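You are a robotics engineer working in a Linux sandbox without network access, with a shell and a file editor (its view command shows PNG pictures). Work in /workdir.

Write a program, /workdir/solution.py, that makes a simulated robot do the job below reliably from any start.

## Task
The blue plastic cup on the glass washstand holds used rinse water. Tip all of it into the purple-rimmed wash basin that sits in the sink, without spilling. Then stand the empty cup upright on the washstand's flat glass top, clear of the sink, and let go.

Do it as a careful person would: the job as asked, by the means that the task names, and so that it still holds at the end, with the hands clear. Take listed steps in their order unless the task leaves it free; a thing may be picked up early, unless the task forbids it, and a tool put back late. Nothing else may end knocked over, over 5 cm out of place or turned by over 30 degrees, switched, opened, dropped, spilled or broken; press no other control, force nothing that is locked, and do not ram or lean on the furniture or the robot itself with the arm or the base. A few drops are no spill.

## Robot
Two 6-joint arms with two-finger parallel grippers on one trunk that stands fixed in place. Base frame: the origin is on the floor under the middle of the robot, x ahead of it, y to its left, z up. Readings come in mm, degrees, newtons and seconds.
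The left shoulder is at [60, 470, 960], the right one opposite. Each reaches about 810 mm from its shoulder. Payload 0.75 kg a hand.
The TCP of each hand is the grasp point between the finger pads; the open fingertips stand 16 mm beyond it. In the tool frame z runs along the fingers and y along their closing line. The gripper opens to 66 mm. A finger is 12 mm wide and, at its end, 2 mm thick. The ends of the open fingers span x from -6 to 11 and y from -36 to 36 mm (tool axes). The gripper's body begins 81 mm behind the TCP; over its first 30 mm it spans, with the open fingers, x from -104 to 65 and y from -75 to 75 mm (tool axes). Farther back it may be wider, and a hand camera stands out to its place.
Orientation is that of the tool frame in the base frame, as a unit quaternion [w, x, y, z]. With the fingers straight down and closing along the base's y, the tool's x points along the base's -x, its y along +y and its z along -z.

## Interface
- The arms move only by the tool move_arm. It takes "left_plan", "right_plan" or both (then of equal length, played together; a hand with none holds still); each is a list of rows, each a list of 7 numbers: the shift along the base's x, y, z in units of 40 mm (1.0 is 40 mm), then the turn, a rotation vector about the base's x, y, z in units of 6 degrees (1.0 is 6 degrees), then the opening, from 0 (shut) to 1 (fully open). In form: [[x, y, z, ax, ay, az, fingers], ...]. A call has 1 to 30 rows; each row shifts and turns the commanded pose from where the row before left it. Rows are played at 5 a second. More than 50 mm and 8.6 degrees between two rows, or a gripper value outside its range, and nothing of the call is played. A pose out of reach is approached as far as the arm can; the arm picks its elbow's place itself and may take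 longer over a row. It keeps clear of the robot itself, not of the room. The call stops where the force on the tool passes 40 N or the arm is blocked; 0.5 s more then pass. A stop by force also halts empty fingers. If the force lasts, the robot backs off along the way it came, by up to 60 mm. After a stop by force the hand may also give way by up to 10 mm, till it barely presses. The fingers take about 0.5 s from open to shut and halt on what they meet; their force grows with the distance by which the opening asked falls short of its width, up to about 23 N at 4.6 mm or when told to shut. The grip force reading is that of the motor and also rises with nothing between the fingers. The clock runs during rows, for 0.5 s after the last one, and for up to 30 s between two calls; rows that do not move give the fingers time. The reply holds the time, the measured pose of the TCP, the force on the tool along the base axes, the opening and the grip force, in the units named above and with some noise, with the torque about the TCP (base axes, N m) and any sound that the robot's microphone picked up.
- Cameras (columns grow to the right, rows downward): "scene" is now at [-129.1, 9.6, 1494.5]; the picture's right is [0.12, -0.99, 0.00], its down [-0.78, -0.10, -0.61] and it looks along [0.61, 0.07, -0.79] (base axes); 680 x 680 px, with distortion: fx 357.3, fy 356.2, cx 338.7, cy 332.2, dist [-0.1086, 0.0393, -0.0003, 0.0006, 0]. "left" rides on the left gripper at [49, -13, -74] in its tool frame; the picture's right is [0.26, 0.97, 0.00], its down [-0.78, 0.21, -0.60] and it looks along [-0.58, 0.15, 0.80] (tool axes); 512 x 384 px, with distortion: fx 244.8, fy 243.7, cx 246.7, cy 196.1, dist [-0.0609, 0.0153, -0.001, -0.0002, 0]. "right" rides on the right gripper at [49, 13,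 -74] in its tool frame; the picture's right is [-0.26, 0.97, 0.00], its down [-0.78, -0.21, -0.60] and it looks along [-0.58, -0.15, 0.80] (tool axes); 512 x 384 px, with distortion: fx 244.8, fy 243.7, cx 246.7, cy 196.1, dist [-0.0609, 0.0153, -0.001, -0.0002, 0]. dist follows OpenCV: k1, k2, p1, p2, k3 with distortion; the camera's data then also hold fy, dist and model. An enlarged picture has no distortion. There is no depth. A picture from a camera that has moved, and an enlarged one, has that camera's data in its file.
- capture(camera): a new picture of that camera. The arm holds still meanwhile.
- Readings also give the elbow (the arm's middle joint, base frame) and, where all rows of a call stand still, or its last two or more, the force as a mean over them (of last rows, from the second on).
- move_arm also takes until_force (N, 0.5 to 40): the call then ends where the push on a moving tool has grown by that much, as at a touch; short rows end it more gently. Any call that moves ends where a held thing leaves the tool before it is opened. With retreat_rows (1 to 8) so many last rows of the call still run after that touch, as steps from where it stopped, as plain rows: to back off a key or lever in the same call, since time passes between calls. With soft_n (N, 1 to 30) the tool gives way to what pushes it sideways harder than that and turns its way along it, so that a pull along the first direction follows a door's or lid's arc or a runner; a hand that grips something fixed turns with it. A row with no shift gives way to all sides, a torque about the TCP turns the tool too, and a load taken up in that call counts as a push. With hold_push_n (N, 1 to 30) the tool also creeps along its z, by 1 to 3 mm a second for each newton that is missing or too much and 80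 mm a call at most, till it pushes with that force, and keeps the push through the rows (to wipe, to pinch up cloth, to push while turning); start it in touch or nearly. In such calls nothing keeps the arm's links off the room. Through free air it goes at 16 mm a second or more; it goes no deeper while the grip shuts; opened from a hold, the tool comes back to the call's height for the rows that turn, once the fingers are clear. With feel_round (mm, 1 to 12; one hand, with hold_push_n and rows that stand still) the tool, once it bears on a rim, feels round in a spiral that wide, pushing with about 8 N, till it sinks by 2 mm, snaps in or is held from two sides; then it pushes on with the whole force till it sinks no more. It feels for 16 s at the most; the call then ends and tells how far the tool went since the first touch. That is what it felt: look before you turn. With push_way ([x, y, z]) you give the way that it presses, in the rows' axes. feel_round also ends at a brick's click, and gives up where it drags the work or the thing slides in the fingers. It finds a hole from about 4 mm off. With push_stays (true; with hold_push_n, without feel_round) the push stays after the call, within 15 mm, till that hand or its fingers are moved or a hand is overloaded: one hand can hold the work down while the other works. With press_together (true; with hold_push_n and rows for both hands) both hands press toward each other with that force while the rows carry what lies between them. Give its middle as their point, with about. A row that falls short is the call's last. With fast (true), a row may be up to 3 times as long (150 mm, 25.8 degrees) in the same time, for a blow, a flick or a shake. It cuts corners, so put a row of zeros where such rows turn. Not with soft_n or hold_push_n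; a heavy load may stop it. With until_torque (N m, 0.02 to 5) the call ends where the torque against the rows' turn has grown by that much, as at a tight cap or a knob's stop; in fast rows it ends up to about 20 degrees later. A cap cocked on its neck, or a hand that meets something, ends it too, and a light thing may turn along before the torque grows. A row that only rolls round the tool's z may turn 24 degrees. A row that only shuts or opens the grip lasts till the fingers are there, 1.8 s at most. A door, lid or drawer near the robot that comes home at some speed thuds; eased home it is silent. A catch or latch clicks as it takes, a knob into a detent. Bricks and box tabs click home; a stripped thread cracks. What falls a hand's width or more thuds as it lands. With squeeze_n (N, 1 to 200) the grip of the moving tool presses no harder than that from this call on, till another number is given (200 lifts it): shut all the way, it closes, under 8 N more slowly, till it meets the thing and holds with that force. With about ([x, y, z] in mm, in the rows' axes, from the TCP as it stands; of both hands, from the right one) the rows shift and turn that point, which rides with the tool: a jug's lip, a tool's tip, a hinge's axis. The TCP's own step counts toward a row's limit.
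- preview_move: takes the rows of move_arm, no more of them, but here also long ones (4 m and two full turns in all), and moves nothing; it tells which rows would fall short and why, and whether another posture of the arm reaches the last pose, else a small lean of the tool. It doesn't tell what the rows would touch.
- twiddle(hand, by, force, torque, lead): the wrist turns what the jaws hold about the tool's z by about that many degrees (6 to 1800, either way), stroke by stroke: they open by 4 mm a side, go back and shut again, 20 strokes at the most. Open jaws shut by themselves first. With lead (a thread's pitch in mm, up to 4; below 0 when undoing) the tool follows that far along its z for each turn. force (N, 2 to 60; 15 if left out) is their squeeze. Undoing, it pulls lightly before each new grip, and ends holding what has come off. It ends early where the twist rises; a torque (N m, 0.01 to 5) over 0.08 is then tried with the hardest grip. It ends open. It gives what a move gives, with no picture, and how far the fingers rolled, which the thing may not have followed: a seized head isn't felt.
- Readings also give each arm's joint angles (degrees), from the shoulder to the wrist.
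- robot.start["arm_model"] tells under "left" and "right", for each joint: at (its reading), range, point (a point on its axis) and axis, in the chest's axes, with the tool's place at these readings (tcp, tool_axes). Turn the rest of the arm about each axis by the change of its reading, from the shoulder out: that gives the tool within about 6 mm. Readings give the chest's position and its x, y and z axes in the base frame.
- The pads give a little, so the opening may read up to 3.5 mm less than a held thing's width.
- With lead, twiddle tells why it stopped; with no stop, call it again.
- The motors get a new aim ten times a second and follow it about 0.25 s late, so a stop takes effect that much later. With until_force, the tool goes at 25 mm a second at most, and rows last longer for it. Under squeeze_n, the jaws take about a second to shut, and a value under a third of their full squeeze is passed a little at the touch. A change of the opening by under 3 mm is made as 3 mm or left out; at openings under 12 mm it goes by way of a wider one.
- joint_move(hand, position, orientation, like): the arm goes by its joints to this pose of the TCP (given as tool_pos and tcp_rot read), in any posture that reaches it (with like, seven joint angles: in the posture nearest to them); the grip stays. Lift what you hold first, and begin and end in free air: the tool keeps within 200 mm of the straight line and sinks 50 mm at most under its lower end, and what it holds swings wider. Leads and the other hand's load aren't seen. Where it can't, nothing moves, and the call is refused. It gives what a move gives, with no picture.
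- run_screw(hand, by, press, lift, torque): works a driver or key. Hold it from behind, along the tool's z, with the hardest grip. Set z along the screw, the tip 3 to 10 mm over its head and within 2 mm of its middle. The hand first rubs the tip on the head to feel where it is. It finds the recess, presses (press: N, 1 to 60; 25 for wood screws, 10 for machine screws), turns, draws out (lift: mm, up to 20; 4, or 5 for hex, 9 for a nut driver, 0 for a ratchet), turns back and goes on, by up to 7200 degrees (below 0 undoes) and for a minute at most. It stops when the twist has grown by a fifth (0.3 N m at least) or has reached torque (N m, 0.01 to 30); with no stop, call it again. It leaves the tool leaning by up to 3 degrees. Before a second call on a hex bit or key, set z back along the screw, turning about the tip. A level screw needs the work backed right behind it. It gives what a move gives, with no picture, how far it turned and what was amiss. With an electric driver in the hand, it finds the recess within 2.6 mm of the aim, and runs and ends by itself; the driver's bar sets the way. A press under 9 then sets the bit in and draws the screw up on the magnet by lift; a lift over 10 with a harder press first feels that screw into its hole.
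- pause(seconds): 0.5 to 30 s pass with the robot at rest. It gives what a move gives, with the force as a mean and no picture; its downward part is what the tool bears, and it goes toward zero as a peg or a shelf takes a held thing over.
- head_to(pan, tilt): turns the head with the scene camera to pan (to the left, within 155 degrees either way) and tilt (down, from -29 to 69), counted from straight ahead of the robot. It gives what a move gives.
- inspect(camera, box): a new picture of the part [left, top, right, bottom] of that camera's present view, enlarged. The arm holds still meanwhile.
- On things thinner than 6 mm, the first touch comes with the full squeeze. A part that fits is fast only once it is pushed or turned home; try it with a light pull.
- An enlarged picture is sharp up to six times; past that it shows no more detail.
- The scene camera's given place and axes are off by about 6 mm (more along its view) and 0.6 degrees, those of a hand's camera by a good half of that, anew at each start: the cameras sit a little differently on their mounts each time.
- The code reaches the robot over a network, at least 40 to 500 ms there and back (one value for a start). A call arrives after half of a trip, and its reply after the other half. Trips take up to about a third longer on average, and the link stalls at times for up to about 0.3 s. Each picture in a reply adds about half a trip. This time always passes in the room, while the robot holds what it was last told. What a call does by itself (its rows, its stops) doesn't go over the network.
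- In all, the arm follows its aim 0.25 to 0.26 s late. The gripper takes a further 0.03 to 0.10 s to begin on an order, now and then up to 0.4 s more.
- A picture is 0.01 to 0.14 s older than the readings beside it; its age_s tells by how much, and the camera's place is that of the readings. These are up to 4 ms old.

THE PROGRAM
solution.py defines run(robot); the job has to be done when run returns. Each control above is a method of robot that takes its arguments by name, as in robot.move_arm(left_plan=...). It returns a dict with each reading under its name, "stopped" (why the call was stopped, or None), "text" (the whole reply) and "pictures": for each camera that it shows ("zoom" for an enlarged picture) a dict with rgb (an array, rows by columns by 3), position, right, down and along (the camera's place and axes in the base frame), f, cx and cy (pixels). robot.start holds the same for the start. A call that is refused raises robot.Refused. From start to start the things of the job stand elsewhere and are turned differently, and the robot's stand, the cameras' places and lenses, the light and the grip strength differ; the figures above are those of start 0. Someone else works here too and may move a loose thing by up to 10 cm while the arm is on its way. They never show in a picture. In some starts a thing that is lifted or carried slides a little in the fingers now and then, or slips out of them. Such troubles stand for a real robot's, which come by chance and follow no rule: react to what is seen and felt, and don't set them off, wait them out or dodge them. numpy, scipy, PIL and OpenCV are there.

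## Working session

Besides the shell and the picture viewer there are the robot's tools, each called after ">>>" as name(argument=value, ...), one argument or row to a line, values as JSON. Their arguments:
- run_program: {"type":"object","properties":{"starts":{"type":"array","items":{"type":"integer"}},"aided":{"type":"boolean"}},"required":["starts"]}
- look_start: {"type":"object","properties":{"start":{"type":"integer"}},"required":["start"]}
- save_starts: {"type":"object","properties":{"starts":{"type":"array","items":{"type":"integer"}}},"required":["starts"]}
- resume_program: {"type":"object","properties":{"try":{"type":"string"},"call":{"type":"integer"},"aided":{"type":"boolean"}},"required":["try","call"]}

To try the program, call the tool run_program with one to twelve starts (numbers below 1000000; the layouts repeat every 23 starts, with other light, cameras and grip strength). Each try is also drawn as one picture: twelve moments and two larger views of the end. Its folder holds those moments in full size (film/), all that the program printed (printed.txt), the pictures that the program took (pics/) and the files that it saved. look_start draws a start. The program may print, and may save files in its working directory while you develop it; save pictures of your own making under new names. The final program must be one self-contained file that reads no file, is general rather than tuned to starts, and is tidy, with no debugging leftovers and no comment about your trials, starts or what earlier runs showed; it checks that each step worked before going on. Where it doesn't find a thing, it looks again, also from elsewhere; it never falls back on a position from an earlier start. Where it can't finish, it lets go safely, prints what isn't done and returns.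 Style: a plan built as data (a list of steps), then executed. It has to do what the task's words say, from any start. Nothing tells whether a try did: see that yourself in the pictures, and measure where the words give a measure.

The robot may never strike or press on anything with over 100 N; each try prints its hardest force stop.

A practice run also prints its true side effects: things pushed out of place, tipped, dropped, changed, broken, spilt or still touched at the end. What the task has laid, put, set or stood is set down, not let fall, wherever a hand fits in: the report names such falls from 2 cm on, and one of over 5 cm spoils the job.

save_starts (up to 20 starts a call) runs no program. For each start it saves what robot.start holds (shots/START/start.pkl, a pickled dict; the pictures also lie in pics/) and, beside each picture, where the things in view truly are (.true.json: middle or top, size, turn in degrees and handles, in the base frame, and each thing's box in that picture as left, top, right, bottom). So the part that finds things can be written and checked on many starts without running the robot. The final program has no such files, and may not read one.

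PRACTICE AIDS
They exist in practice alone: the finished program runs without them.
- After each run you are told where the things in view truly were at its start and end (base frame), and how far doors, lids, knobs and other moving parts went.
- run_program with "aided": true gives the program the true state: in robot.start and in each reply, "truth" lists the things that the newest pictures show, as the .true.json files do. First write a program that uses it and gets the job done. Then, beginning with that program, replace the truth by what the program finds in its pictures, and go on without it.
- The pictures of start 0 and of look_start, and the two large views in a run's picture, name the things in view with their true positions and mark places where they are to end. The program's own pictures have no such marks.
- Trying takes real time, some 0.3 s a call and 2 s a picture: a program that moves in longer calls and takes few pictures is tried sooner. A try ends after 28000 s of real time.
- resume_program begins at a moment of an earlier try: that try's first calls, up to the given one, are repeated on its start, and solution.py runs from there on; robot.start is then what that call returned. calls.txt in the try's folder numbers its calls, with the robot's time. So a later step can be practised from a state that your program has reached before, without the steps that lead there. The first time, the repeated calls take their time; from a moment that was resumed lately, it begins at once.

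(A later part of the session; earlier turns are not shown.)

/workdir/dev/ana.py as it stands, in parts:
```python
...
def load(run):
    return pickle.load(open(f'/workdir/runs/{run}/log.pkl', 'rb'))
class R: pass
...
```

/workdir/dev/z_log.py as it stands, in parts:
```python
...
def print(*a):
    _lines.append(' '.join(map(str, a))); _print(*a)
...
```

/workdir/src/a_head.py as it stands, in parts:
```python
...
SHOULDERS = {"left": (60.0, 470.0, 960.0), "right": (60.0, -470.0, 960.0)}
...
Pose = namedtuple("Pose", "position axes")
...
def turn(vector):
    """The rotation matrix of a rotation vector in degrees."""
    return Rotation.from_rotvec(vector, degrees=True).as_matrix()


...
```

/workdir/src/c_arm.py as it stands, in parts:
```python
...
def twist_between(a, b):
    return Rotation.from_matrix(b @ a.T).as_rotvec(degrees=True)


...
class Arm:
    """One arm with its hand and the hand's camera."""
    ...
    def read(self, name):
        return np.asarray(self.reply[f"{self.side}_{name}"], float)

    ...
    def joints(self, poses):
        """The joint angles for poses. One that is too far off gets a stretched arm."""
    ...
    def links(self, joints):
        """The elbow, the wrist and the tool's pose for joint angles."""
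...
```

```bash
cd /workdir; cat > dev/cmds.py <<'EOF'
import sys, pickle, numpy as np
sys.path.insert(0, '/workdir'); sys.path.insert(0, '/workdir/dev')
from ana import *
def cmds(run, side='left'):
    start, log = load(run)
    r = R(); r.start = start
    arm = Arm(r, side)
    def rp():
        return Pose(arm.read("tool_pos"), Rotation.from_quat(np.roll(arm.read("tcp_rot"), -1)).as_matrix())
    pos, axes = rp(); out = []
    for i, (n, k, rep) in enumerate(log):
        if n != 'move_arm' or f'{side}_plan' not in k: continue
        before = arm.joints(rp()); path = []
        for row in k[f'{side}_plan']:
            pos = pos + 40 * np.array(row[:3]); axes = turn(6 * np.array(row[3:6])) @ axes
            path.append(arm.joints(Pose(pos, axes)))
        arm.reply = rep
        q = arm.joints(rp())
        out.append(dict(i=i + 1, before=before, q=q, cmd=path[-1], path=np.array(path), dp=pos - rp().position, opening=arm.read('opening'), rows=len(path), force=arm.read('force'), t=rep['time']))
        if rep['stopped'] or 'out of reach' in rep['text']: pos, axes = rp()
    return out
if __name__ == '__main__':
    for o in cmds(sys.argv[1], sys.argv[2] if len(sys.argv) > 2 else 'left'):
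        print(f"{o['i']:3d} r{o['rows']:2d} o{o['opening']:.0f} q", o['q'].round(0), 'dq', (o['q'] - o['before']).round(1), 'err', (o['cmd'] - o['q']).round(2), 'dp', o['dp'].round(1))
EOF
python3 dev/cmds.py 009_start104; python3 dev/cmds.py 009_start100 | tail -28
```

```text
  2 r19 o66 q [ -8. -14. 114. -21.  64.  54.] dq [ 28.8  -8.   34.  -21.2 -41.8  91.4] err [-0.52  0.53  0.47  0.68 -1.36 -0.49] dp [ 2.4 -0.7 -5.6]
  5 r11 o66 q [  1. -10. 138. -70.  47. 109.] dq [  9.2   4.2  23.4 -49.3 -17.9  55. ] err [-0.53  0.62  0.23 -0.55 -1.21  0.37] dp [ 1.3 -0.6 -4.9]
  7 r 8 o66 q [  1.  -4. 138. -80.  44. 118.] dq [ -0.    5.6  -0.2 -10.   -2.3   9.1] err [-0.78  0.54 -0.44 -0.53 -1.37  0.45] dp [ 4.1 -1.4 -1.8]
  9 r 7 o66 q [ -2.  -2. 137. -84.  42. 121.] dq [-2.5  2.7 -0.5 -3.2 -2.3  2.4] err [-0.78  0.6  -0.68 -0.7  -1.26  0.63] dp [ 5.2 -1.9 -0.8]
 11 r 6 o66 q [ -4.   1. 136. -86.  40. 122.] dq [-2.   2.5 -1.3 -2.  -1.5  1.2] err [-0.83  0.41 -0.61 -0.78 -1.49  0.49] dp [ 5.1 -1.8 -0.4]
 13 r 6 o66 q [ -5.   3. 135. -89.  39. 124.] dq [-1.5  2.1 -0.6 -3.  -1.1  2.4] err [-0.91  0.4  -0.7  -0.6  -1.68 -0.26] dp [ 5.2 -2.  -0.7]
 15 r 7 o60 q [ -5.   3. 135. -88.  39. 124.] dq [-0.1  0.2 -0.4  0.2 -0.1 -0.4] err [-0.84  0.22 -0.33 -0.75 -1.57  0.16] dp [ 3.4 -1.7 -1.1]
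 17 r 8 o60 q [ -5.  -4. 130. -73.  42. 103.] dq [  0.   -7.4  -4.7  15.8   2.4 -21.1] err [-0.86 -1.8  -0.73  0.54 -1.24 -0.7 ] dp [ 3.3 -2.5 14.6]
 20 r22 o60 q [-31.  27.  81. -40.  29.  54.] dq [-25.9  31.9 -49.4  32.6 -12.3 -49.1] err [-0.41  0.12 -1.38  1.78 -0.17 -1.86] dp [ 3.  -3.9  7.5]
 22 r20 o60 q [-35.  27.  85. -53.  24.  35.] dq [ -3.8  -0.    4.2 -12.8  -5.1 -18.3] err [-0.3  -1.05 -0.81  2.28 -0.12 -2.63] dp [ 1.  -1.8 15.2]
 24 r17 o60 q [-37.  27.  86. -63.  23.  21.] dq [ -2.7  -0.    1.  -10.2  -1.6 -14.9] err [-0.19  0.05 -1.15  2.64  0.3  -3.06] dp [ 1.2 -2.5  4.9]
 26 r18 o60 q [-39.  30.  85. -73.  22.   5.] dq [ -1.9   2.2  -1.1 -10.2  -1.1 -15.5] err [ 0.08  0.4  -1.98  1.61  0.77 -1.87] dp [ 3.8 -4.2  8.5]
 28 r21 o60 q [-40.  34.  80. -85.  22. -15.] dq [ -0.2   4.   -4.4 -11.4   0.1 -19.9] err [ 0.21  0.39 -1.65  1.67  0.99 -1.41] dp [ 2.7 -2.9  6.5]
 30 r27 o60 q [-37.  37.  71. -80.  23. -61.] dq [  2.7   3.4  -9.2   5.2   1.5 -46.6] err [ 0.51  0.46 -1.45 -1.65  0.91  1.32] dp [ 5.2 -0.4  8.2]
 34 r14 o60 q [-39.  36.  80. -83.  24. -17.] dq [-1.9 -1.3  8.7 -3.5  0.6 44.9] err [ 0.1  -2.29 -0.84  0.74  0.86 -0.63] dp [ 0.  -1.8 31.8]
 35 r18 o60 q [-37.  28.  84. -62.  27.  20.] dq [ 2.2 -7.4  4.  20.6  3.3 36.4] err [ 0.15 -2.18 -0.97  2.    0.62 -1.91] dp [ 1.2  1.  27.8]
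 36 r17 o60 q [-30.  28.  81. -47.  31.  60.] dq [ 6.7  0.1 -2.6 15.7  3.9 39.8] err [-0.22 -0.57 -0.83  1.91 -0.55 -1.7 ] dp [ 3.4 -0.6 10.7]
 39 r23 o60 q [ -1.  -8. 131. -70.  44. 101.] dq [ 28.5 -36.8  49.4 -23.4  12.6  40.7] err [-0.82 -1.73  0.47 -0.14 -1.86 -0.23] dp [-0.3 -0.8  7.4]
 41 r 7 o60 q [ -2.  -5. 136. -81.  39. 114.] dq [ -0.5   3.6   4.8 -10.5  -4.5  13.5] err [-0.89  0.44  0.17 -0.96 -1.6   0.33] dp [ 1.4 -1.8 -4. ]
 42 r 5 o60 q [ -2.  -3. 135. -81.  40. 114.] dq [ 0.1  1.4 -0.1  0.   0.9  0.1] err [-0.65  0.53 -0.78 -0.31 -1.06 -0.18] dp [ 5.2 -1.6  0.3]
 44 r 7 o60 q [ -2.  -0. 136. -86.  40. 121.] dq [ 0.1  3.3  0.9 -5.4 -0.5  6.6] err [-0.76  0.55  0.19 -1.56 -1.55  1.27] dp [ 1.9 -0.9 -4.5]
 45 r 4 o60 q [ -1.   0. 137. -88.  40. 123.] dq [ 0.1  0.4  0.4 -1.8  0.1  2.3] err [-0.87  0.53 -0.03 -0.51 -1.4  -0.07] dp [ 0.9 -1.9 -4.6]
 46 r 4 o60 q [ -1.   1. 137. -88.  40. 124.] dq [ 0.   0.6  0.1 -0.7  0.   1.1] err [-0.88  0.36 -0.01 -0.56 -1.43 -0.24] dp [ 0.9 -1.8 -3.7]
 47 r 4 o60 q [ -2.   1. 137. -89.  40. 125.] dq [-0.   0.2  0.1 -0.4 -0.   0.5] err [-0.85  0.54  0.02 -0.85 -1.4   0.13] dp [ 1.  -1.8 -4.6]
 48 r 4 o60 q [ -1.   2. 137. -90.  40. 125.] dq [ 0.   0.5  0.1 -0.7  0.   0.9] err [-0.88  0.49  0.07 -0.91 -1.4   0.18] dp [ 0.7 -1.9 -4.5]
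 49 r 4 o60 q [ -1.   2. 137. -90.  40. 126.] dq [-0.   0.2  0.1 -0.5 -0.1  0.4] err [-0.87  0.75  0.12 -1.13 -1.32  0.67] dp [ 0.4 -2.  -6.1]
 50 r 4 o60 q [ -1.   2. 137. -91.  40. 126.] dq [ 0.1  0.2  0.  -0.5  0.2  0.6] err [-0.95  1.    0.25 -1.37 -1.53  1.  ] dp [-0.1 -1.9 -8.4]
 51 r 4 o60 q [ -1.   2. 137. -91.  40. 127.] dq [ 0.   0.2  0.  -0.7  0.1  0.6] err [-0.97  1.27  0.34 -1.43 -1.57  1.27] dp [ -0.8  -1.9 -10.7]
 53 r 7 o64 q [ -2.   3. 137. -91.  40. 128.] dq [-0.2  0.7  0.3 -0.2 -0.4  0.7] err [-0.72  0.55  0.08 -1.26 -1.19  0.56] dp [ 1.1 -1.4 -4.3]
 55 r 9 o64 q [  2.  -0. 139. -85.  42. 124.] dq [ 3.7 -2.9  1.8  6.4  2.6 -3.9] err [-0.78 -1.47  0.43 -0.98 -1.37  0.33] dp [ 0.8 -1.3  6. ]
 56 r 8 o64 q [  9. -10. 141. -75.  48. 116.] dq [ 7.2 -9.6  1.4 10.2  6.2 -8. ] err [-0.86 -1.12  0.54 -1.22 -1.58  0.68] dp [ 1.  -1.7  3.6]
 57 r11 o64 q [ -5. -14. 114. -20.  64.  55.] dq [-14.5  -4.1 -26.6  54.5  15.5 -60.8] err [-1.07  0.06 -0.08  1.07 -1.23 -1.41] dp [ 2.9 -2.9  0.2]
 13 r 4 o66 q [ -11.  -19.  157. -109.   21.  125.] dq [ 0.9  0.  -0.   1.2  0.5 -0.7] err [-0.55  0.51 -0.85 -0.63 -0.79  0.21] dp [ 4.6 -1.1  1.6]
 15 r 4 o66 q [ -11.  -19.  157. -109.   21.  125.] dq [-0.5  0.  -0.1 -0.3 -0.2  0.1] err [-0.44  0.48 -0.74 -0.29 -0.61  0.16] dp [ 3.7 -1.1  1.1]
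 17 r 6 o66 q [ -13.  -15.  156. -117.   21.  132.] dq [-1.5  3.6 -1.3 -7.2 -0.3  6.5] err [-0.24  0.89 -0.9  -1.06  0.03  1.08] dp [ 5.2 -2.   1.2]
 19 r 7 o60 q [ -12.  -15.  155. -117.   21.  133.] dq [ 0.3  0.3 -0.1 -0.3  0.6  0.9] err [-0.52  0.56 -0.81 -0.77 -0.57  0.22] dp [ 4.2 -1.7  1.1]
 21 r10 o60 q [-12. -27. 148. -61.  22.  74.] dq [  0.6 -12.6  -7.3  55.6   1.  -58.5] err [-0.73 -0.55 -1.    0.38 -0.74 -0.67] dp [ 4.5 -2.7 10.2]
 24 r23 o60 q [-33.  17.  98. -53.  25.  67.] dq [-21.6  44.6 -50.1   8.2   2.9  -7.7] err [-0.41  0.03 -1.36  2.09 -0.19 -2.14] dp [ 3.1 -4.1  7.6]
 26 r19 o60 q [-38.  17. 101. -66.  21.  49.] dq [ -4.9   0.1   3.2 -12.7  -4.2 -17.7] err [-0.17 -1.27 -0.39  1.47 -0.1  -1.55] dp [ 0.1 -0.8 13.8]
 28 r17 o60 q [-41.  17. 103. -79.  21.  36.] dq [ -3.   -0.    1.3 -12.7  -0.2 -12.3] err [-0.02 -0.23 -0.59  0.7   0.35 -0.9 ] dp [ 0.4 -1.9  5.8]
 30 r17 o60 q [-44.  20. 101. -91.  21.  24.] dq [ -2.2   2.2  -1.2 -12.8   0.3 -12.9] err [ 0.35  0.09 -1.2   0.65  0.93 -0.42] dp [ 3.4 -2.6  7.9]
 32 r20 o59 q [ -44.   23.   98. -101.   22.    3.] dq [ -0.    3.5  -3.3  -9.5   1.1 -20.7] err [ 0.35  0.48 -1.32  0.07  1.27  0.02] dp [ 3.3 -3.7  6.3]
 34 r27 o59 q [-40.  26.  90. -98.  22. -43.] dq [  3.2   3.1  -8.5   3.4   0.4 -45.5] err [ 0.29  0.25 -0.65 -3.51  0.97  3.32] dp [ 3.5 -1.8  7.5]
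 38 r14 o59 q [ -43.   25.   97. -100.   24.    1.] dq [-2.6 -1.2  7.7 -2.2  1.9 43.6] err [ 0.21 -1.86 -0.38  0.49  1.06 -0.1 ] dp [-0.8 -1.  22.8]
 39 r18 o59 q [-40.  18. 101. -75.  24.  33.] dq [ 2.6 -6.8  3.5 24.6  0.  32.3] err [ 0.25 -1.9  -0.51  1.43  0.64 -0.99] dp [ 0.4  1.  20.5]
 40 r17 o59 q [-33.  18.  99. -56.  26.  70.] dq [ 7.5  0.  -1.8 19.2  2.2 36.9] err [-0.18 -0.52 -1.02  1.26 -0.45 -1.3 ] dp [ 4.1 -2.  11.3]
 43 r 5 o59 q [-33.  18.  97. -52.  29.  65.] dq [ 0.  -0.4 -2.1  4.1  2.1 -4.9] err [-0.33 -2.06 -1.15  1.41 -0.28 -1.49] dp [ 2.2 -2.7 27. ]
 44 r23 o59 q [-13. -29. 145. -52.  22.  64.] dq [ 19.6 -46.9  48.   -0.5  -6.3  -1.6] err [-0.32 -0.45  0.2   0.42 -0.9  -0.65] dp [0.3 0.8 1.8]
 46 r 8 o59 q [-12. -20. 152. -95.  19. 109.] dq [  1.3   9.    7.1 -42.8  -3.7  45.3] err [-0.78  0.93 -0.15 -0.75 -0.88  0.13] dp [ 0.4 -1.5 -4.5]
 48 r 8 o59 q [ -12.  -15.  153. -110.   20.  125.] dq [ -0.6   4.8   1.3 -15.3   1.   16.1] err [-0.82  0.93 -0.09 -1.58 -0.76  1.01] dp [-0.2 -1.6 -4.8]
 49 r 4 o59 q [ -12.  -15.  154. -113.   20.  128.] dq [ 0.1  0.7  0.3 -2.4  0.6  2.7] err [-0.84  0.77 -0.21 -1.25 -1.02  0.58] dp [ 0.3 -1.2 -4. ]
 50 r 4 o59 q [ -12.  -14.  154. -114.   20.  129.] dq [ 0.1  0.4  0.2 -1.5  0.3  1.6] err [-0.95  0.9  -0.23 -1.78 -0.96  1.17] dp [ 0.4 -1.7 -4.2]
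 51 r 4 o59 q [ -12.  -13.  154. -116.   21.  131.] dq [-0.1  0.8  0.1 -2.   0.3  2.1] err [-0.9   0.66 -0.11 -1.77 -0.92  1.17] dp [-0.1 -1.4 -3.6]
 52 r 4 o59 q [ -12.  -13.  154. -118.   20.  133.] dq [-0.3  0.2  0.1 -1.6 -0.2  1.5] err [-0.61  1.03  0.02 -2.06 -0.36  1.66] dp [-0.5 -1.1 -5.3]
 53 r 4 o59 q [ -12.  -13.  154. -120.   21.  135.] dq [ 0.   0.3  0.1 -1.7  0.5  1.8] err [-0.64  1.31  0.1  -2.2  -0.5   1.82] dp [-1.2 -0.6 -7.5]
 54 r 4 o59 q [ -13.  -13.  154. -121.   21.  136.] dq [-0.1  0.2  0.1 -1.8  0.2  1.5] err [-0.5   1.72  0.23 -2.19 -0.23  2.21] dp [ -2.1  -0.2 -10.1]
 56 r 7 o66 q [ -13.  -12.  154. -121.   21.  136.] dq [-0.   0.5  0.1  0.6 -0.3 -0.6] err [-0.49  1.21  0.11 -2.83  0.08  2.79] dp [-0.3 -1.  -5.5]
 58 r 8 o66 q [ -10.  -19.  157. -102.   20.  119.] dq [  2.8  -7.    2.5  18.6  -0.5 -17.2] err [-0.39 -0.13 -0.06 -1.45 -0.45  1.27] dp [ 1.3 -0.5  1.5]
 59 r 7 o66 q [ -3. -33. 158. -71.  27.  89.] dq [  6.4 -14.    0.7  31.3   6.1 -29.3] err [-0.45 -0.49  0.63 -0.69 -1.07  0.25] dp [-1.2  0.9 -1.1]
 60 r12 o66 q [-14. -32. 129. -10.  60.  25.] dq [-10.7   1.5 -28.7  60.7  33.1 -64.6] err [-0.97  0.79 -0.75  1.23 -0.26 -1.21] dp [ 3.7 -1.9  0.9]
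```

```bash
cd /workdir; cat > dev/play.py <<'EOF'
import sys, numpy as np
sys.path.insert(0, '/workdir'); sys.path.insert(0, '/workdir/dev')
from cmds import *
for run, side in [('008_start1', 'left'), ('008_start7', 'right')] + [(f'009_start{k}', 'left') for k in range(100, 106)]:
    o = cmds(run, side)
    print(run)
    for j in range(6):
        last = None; vals = []
        for c in o:
            d = c['path'][-2][j] - c['path'][max(-4, -len(c['path']))][j]; mv = c['q'][j] - c['before'][j]
            if abs(mv) < 0.8 or d * mv <= 0: continue
            s = np.sign(mv); e = c['cmd'][j] - c['q'][j]
            if last and last[0] != s: vals.append(f"{(e - last[1]) * s / 2:.2f}" + ('L' if c['opening'] < 62 else ''))
            last = (s, e)
        print('  j', j + 1, ' '.join(vals[:12]))
EOF
python3 dev/play.py
```

```text
008_start1
  j 1 0.10 0.16L 0.05L -0.04L -0.44L -0.24L -0.26
  j 2 0.93 0.96L 0.38L 1.18L 0.80L 0.47 0.45
  j 3 0.49 0.52L 0.35L 0.28L 0.11L 0.85L 0.53
  j 4 2.51L 0.07L -1.92L 1.29L 0.53
  j 5 0.94L 0.10L 0.52L 0.13 -0.37
  j 6 -0.41 1.40 2.70L -1.01L -0.07L 2.02L 0.43
008_start7
  j 1 0.12 -0.00L 0.31L 0.28L -0.05L -0.19L 0.27
  j 2 1.06L 0.90L 0.97L 0.99L 1.18 1.35
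  j 3 0.32 0.38 1.32L 0.41L 0.27L 0.13L 0.50L 1.15
  j 4 -0.38L -1.15L -0.65
  j 5 0.22L 1.16L 0.34L 0.68L 0.06L 0.33L 0.25
  j 6 0.12 -0.45 -0.29L -0.50L 1.66L -0.39
009_start100
  j 1 0.18 -0.21 -0.16 -0.03L 0.04L 0.02L 0.26
  j 2 0.83 0.72L 0.29L 1.06L 0.69L 0.39 0.64
  j 3 0.46 0.49L 0.31L 0.13L 0.26L 0.67L 0.34
  j 4 0.72L 0.31L -1.79L 1.08L 0.37
  j 5 -0.06L -0.04L 0.69L
  j 6 0.88L -1.71L 0.09L 0.39L 0.47
009_start101
  j 1 -0.38 -0.56 -0.77 -0.09 -0.16 -0.10 -0.44 -0.25 0.29 0.14 0.21 -0.19
  j 2 0.43 0.41 1.06 0.59 0.71 0.66 0.66 0.97 0.50 0.47 0.54 0.54
  j 3 0.40 0.20 0.16 0.65 0.44 0.58 0.23 2.93 2.70 0.48 0.40 0.31
  j 4 1.06 0.26 0.14 0.84 0.82 1.12 0.75 7.97 6.82 1.05 0.68 0.79
  j 5 -0.00 0.21 0.42 -0.10 0.34 -0.16 0.24 0.17 1.15 0.15 0.14 0.30
  j 6 1.16 -0.36 -0.18 -0.35 -0.64 0.62 0.60 0.84 0.64 7.19 5.66 -0.27
009_start102
  j 1 -0.13 0.01 0.02 0.29 0.08 -0.04 0.10 0.04 0.10 0.11 0.01 0.21
  j 2 0.64 0.73 0.56 0.77 0.67 0.83 0.78 0.75 0.65 0.73 0.74 0.67
  j 3 0.32 0.40 0.31 0.48 0.39 0.34 0.50 0.33 0.42 0.38 0.39 0.49
  j 4 0.37 0.23 -0.08 1.18 0.56 0.41 -0.04 1.17 0.24 0.78 0.07 0.87
  j 5 -0.08 0.15 0.07 0.09 -0.33 0.04 -0.37 0.06 -0.11 0.17 0.13
  j 6 0.62 0.35 -0.11 1.30 0.68 0.13 -0.06 0.91 0.24 0.68 0.03 0.94
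009_start103
  j 1 -0.68 -0.13 -0.04 -0.31 -0.09 -0.03 -0.77 -0.10 -0.43 -0.16 0.14 0.01
  j 2 0.68 0.41 0.46 0.35 0.54 0.18 0.41 0.08 0.67 0.42 0.30 0.46
  j 3 0.30 0.44 0.31 0.49 0.17 0.40 0.32 0.33 0.23 0.37 0.38 0.50
  j 4 0.62 0.68 1.01 0.90 0.45 1.19 0.91 1.23 0.67 0.83 0.67 1.41
  j 5 -0.32 0.03 -0.02 0.16 0.33 0.29 0.22 0.31 0.09 0.16 0.09 0.16
  j 6 0.94 0.54 1.10 0.49 0.27 0.87 0.58 1.07 0.58 0.53 0.47 1.15
009_start104
  j 1 0.13 0.21L 0.20L 0.03L 0.11
  j 2 1.10L 0.96L 1.37L 1.08L 1.01
  j 3 0.42 0.28L 0.42L 0.31L 0.31
  j 4 0.57L -0.25L -1.66L 1.43L -0.24
  j 5 0.22L -0.56L -0.08L -0.13L 0.27L
  j 6 0.22L -0.97L -0.07
009_start105
  j 1 -0.05 0.03 -0.32 -0.04 0.06 0.14 0.03 0.10 -0.20 0.18 -0.06 0.30
  j 2 0.63 0.57 0.53 0.72 0.73 0.62 0.72 0.77 0.80 0.63 0.40 0.61
  j 3 0.24 0.31 0.29 0.22 0.25 0.46 0.34 0.56 0.54 0.41 0.15 0.20
  j 4 0.56 -0.50 0.30 -0.77 -0.04 -0.12 0.50 -0.20 0.08 -0.79 -0.22 -1.01
  j 5 0.46 0.02 -0.16 0.44 0.53 0.06 0.06 0.03 -0.09 0.26 0.18 -0.04
  j 6 0.60 -0.40 0.50 -0.69 -0.16 0.20 0.66 -0.07 0.21 -0.65 -0.11 -0.85
```

```bash
cd /workdir; cat > dev/play2.py <<'EOF'
import sys, numpy as np, glob, os
sys.path.insert(0, '/workdir'); sys.path.insert(0, '/workdir/dev')
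from cmds import *
class A(Arm):
    def __init__(s, side): s.shoulder = np.array(SHOULDERS[side])
runs = [('008_start1', 'left'), ('008_start7', 'right')] + [(f'009_start{k}', 'left') for k in (100, 102, 103, 104, 105)]
rows = []; ys = []; tags = []
NF = 4
for ri, (run, side) in enumerate(runs):
    arm = A(side)
    for c in cmds(run, side)[:45]:
        if c['rows'] < 6: continue
        q = c['q']; el, wr, p = arm.links(q)
        Jinv = np.column_stack([(arm.joints(Pose(p.position + d[:3], p.axes @ turn(d[3:]))) - q) / 0.01 for d in 0.01 * np.eye(6)])
        rad = lambda x: np.hypot(*(x - arm.shoulder)[:2])
        r = rad(wr) / 400
        load = (c['opening'] < 62) * 1.0
        for j in range(6):
            d = c['path'][-2][j] - c['path'][max(-4, -len(c['path']))][j]; mv = c['q'][j] - c['before'][j]
            if abs(mv) < 0.8 or d * mv <= 0: continue
            s = np.sign(mv)
            x = np.zeros(6 * NF + 6 * len(runs))
            x[j * NF:(j + 1) * NF] = [s, s * r * (j == 1), r * (j == 1), load * (j in (1, 2))]
            x[6 * NF + 6 * ri:6 * NF + 6 * ri + 6] = Jinv[j]
            rows.append(x); ys.append(c['cmd'][j] - q[j]); tags.append((ri, j, c['i'], s, r))
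X = np.array(rows); y = np.array(ys); T = np.array(tags)
w = np.linalg.solve(X.T @ X + 1e-4 * np.eye(X.shape[1]), X.T @ y)
print(w[:6 * NF].reshape(6, NF)); print(w[6 * NF:].reshape(-1, 6))
e = y - X @ w
for j in range(6): print(j + 1, 'rms', e[T[:, 1] == j].std().round(2), 'max', np.abs(e[T[:, 1] == j]).max().round(2), 'per run play', [round(float((e * T[:, 3])[(T[:, 1] == j) & (T[:, 0] == ri)].mean()), 2) for ri in range(len(runs))])
EOF
python3 dev/play2.py
```

```text
[[ 0.15  0.    0.    0.  ]
 [ 0.37  0.71 -1.27 -0.17]
 [ 0.43  0.    0.   -0.42]
 [ 0.18  0.    0.    0.  ]
 [ 0.21  0.    0.    0.  ]
 [ 0.21  0.    0.    0.  ]]
[[ 0.28 -1.27 -4.55 -0.33  0.81  0.01]
 [ 0.23  1.93 -5.05  0.76  0.6   0.12]
 [ 1.3  -0.09 -4.61 -0.17  0.78 -0.26]
 [ 2.7  -1.22 -1.41 -0.53  0.29  0.1 ]
 [ 2.48 -0.65 -1.52 -0.35  0.27 -0.09]
 [ 1.53 -1.04 -4.54 -0.62  0.67 -0.1 ]
 [ 2.34 -1.86 -0.89 -0.15  0.55 -0.  ]]
1 rms 0.26 max 0.91 per run play [-0.08, -0.01, -0.06, 0.05, 0.02, -0.02, 0.02]
2 rms 0.18 max 0.62 per run play [0.05, -0.04, -0.06, -0.04, -0.04, 0.09, 0.07]
3 rms 0.23 max 1.37 per run play [-0.0, 0.09, 0.01, -0.05, 0.03, -0.01, -0.05]
4 rms 0.5 max 1.95 per run play [0.01, 0.02, -0.13, -0.08, 0.14, -0.13, 0.06]
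5 rms 0.28 max 0.84 per run play [-0.04, 0.07, -0.16, 0.02, 0.05, -0.15, 0.03]
6 rms 0.54 max 1.93 per run play [-0.01, 0.04, -0.21, -0.05, 0.08, -0.05, 0.13]
```

```bash
cd /workdir; cat > dev/t1.py <<'EOF'
import sys, numpy as np
sys.path.insert(0, '/workdir'); sys.path.insert(0, '/workdir/dev')
from cmds import *
offs = {100: [-0.38,1.12,-0.97,1.06,1.,1.45], 101: [-1.42,2.28,-1.2,4.23,1.4,1.44], 102: [2.89,1.3,-1.7,-6.95,2.33,-0.58], 103: [0.93,-0.8,0.6,-2.65,-1.28,4.04], 104: [-1.77,0.56,-0.5,3.97,-0.09,-1.66], 105: [-1.92,0.6,-0.46,4.34,-0.14,-2.36]}
for k, o in offs.items():
    start, log = load(f'009_start{k}')
    r = R(); r.start = start; arm = Arm(r, 'left')
    q = arm.joints(arm.home); p = arm.links(q + o)[2]
    s = f'{k} home {arm.home.position} err {(p.position - arm.home.position).round(1)} rot {twist_between(arm.home.axes, p.axes).round(1)}'
    for P in [(400, 470, 900), (450, 300, 950)]:
        h = Pose(np.array(P, float), arm.home.axes); p = arm.links(arm.joints(h) + o)[2]
        s += f' | {(p.position - h.position).round(1)}'
    print(s)
EOF
python3 dev/t1.py
```

```text
100 home [ 324.9  395.9 1146.5] err [ 2.6  1.  -0.5] rot [ 1.3  0.8 -1.5] | [ 1.4  1.  -2.3] | [ 1.3  0.2 -3.4]
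101 home [ 292.4  299.8 1146.8] err [ 8.1  2.4 -5. ] rot [ 4.7 -0.4 -1.7] | [ 0.6  4.4 -7.7] | [  2.3   3.1 -10.4]
102 home [ 298.6  333.8 1178.3] err [-4.3 -6.9  3.3] rot [-4.7  4.7  0.7] | [ 2.2 -4.   1. ] | [ 0.1 -2.3  0.3]
103 home [ 306.7  406.3 1187.3] err [-0.6 -4.3  0.9] rot [-2.7 -0.9 -4.2] | [ 1.7 -2.3  2.2] | [ 0.9 -2.4  3.1]
104 home [ 310.1  281.6 1146.9] err [ 4.7  0.8 -0.1] rot [ 3.  -2.4  1. ] | [ 3.3  1.3 -0.7] | [ 2.8 -1.2 -1.2]
105 home [ 352.   380.6 1147. ] err [ 4.6  3.  -0.4] rot [ 4.  -1.4  1.6] | [ 3.2  1.5 -1.1] | [ 2.9 -1.  -1.7]
```

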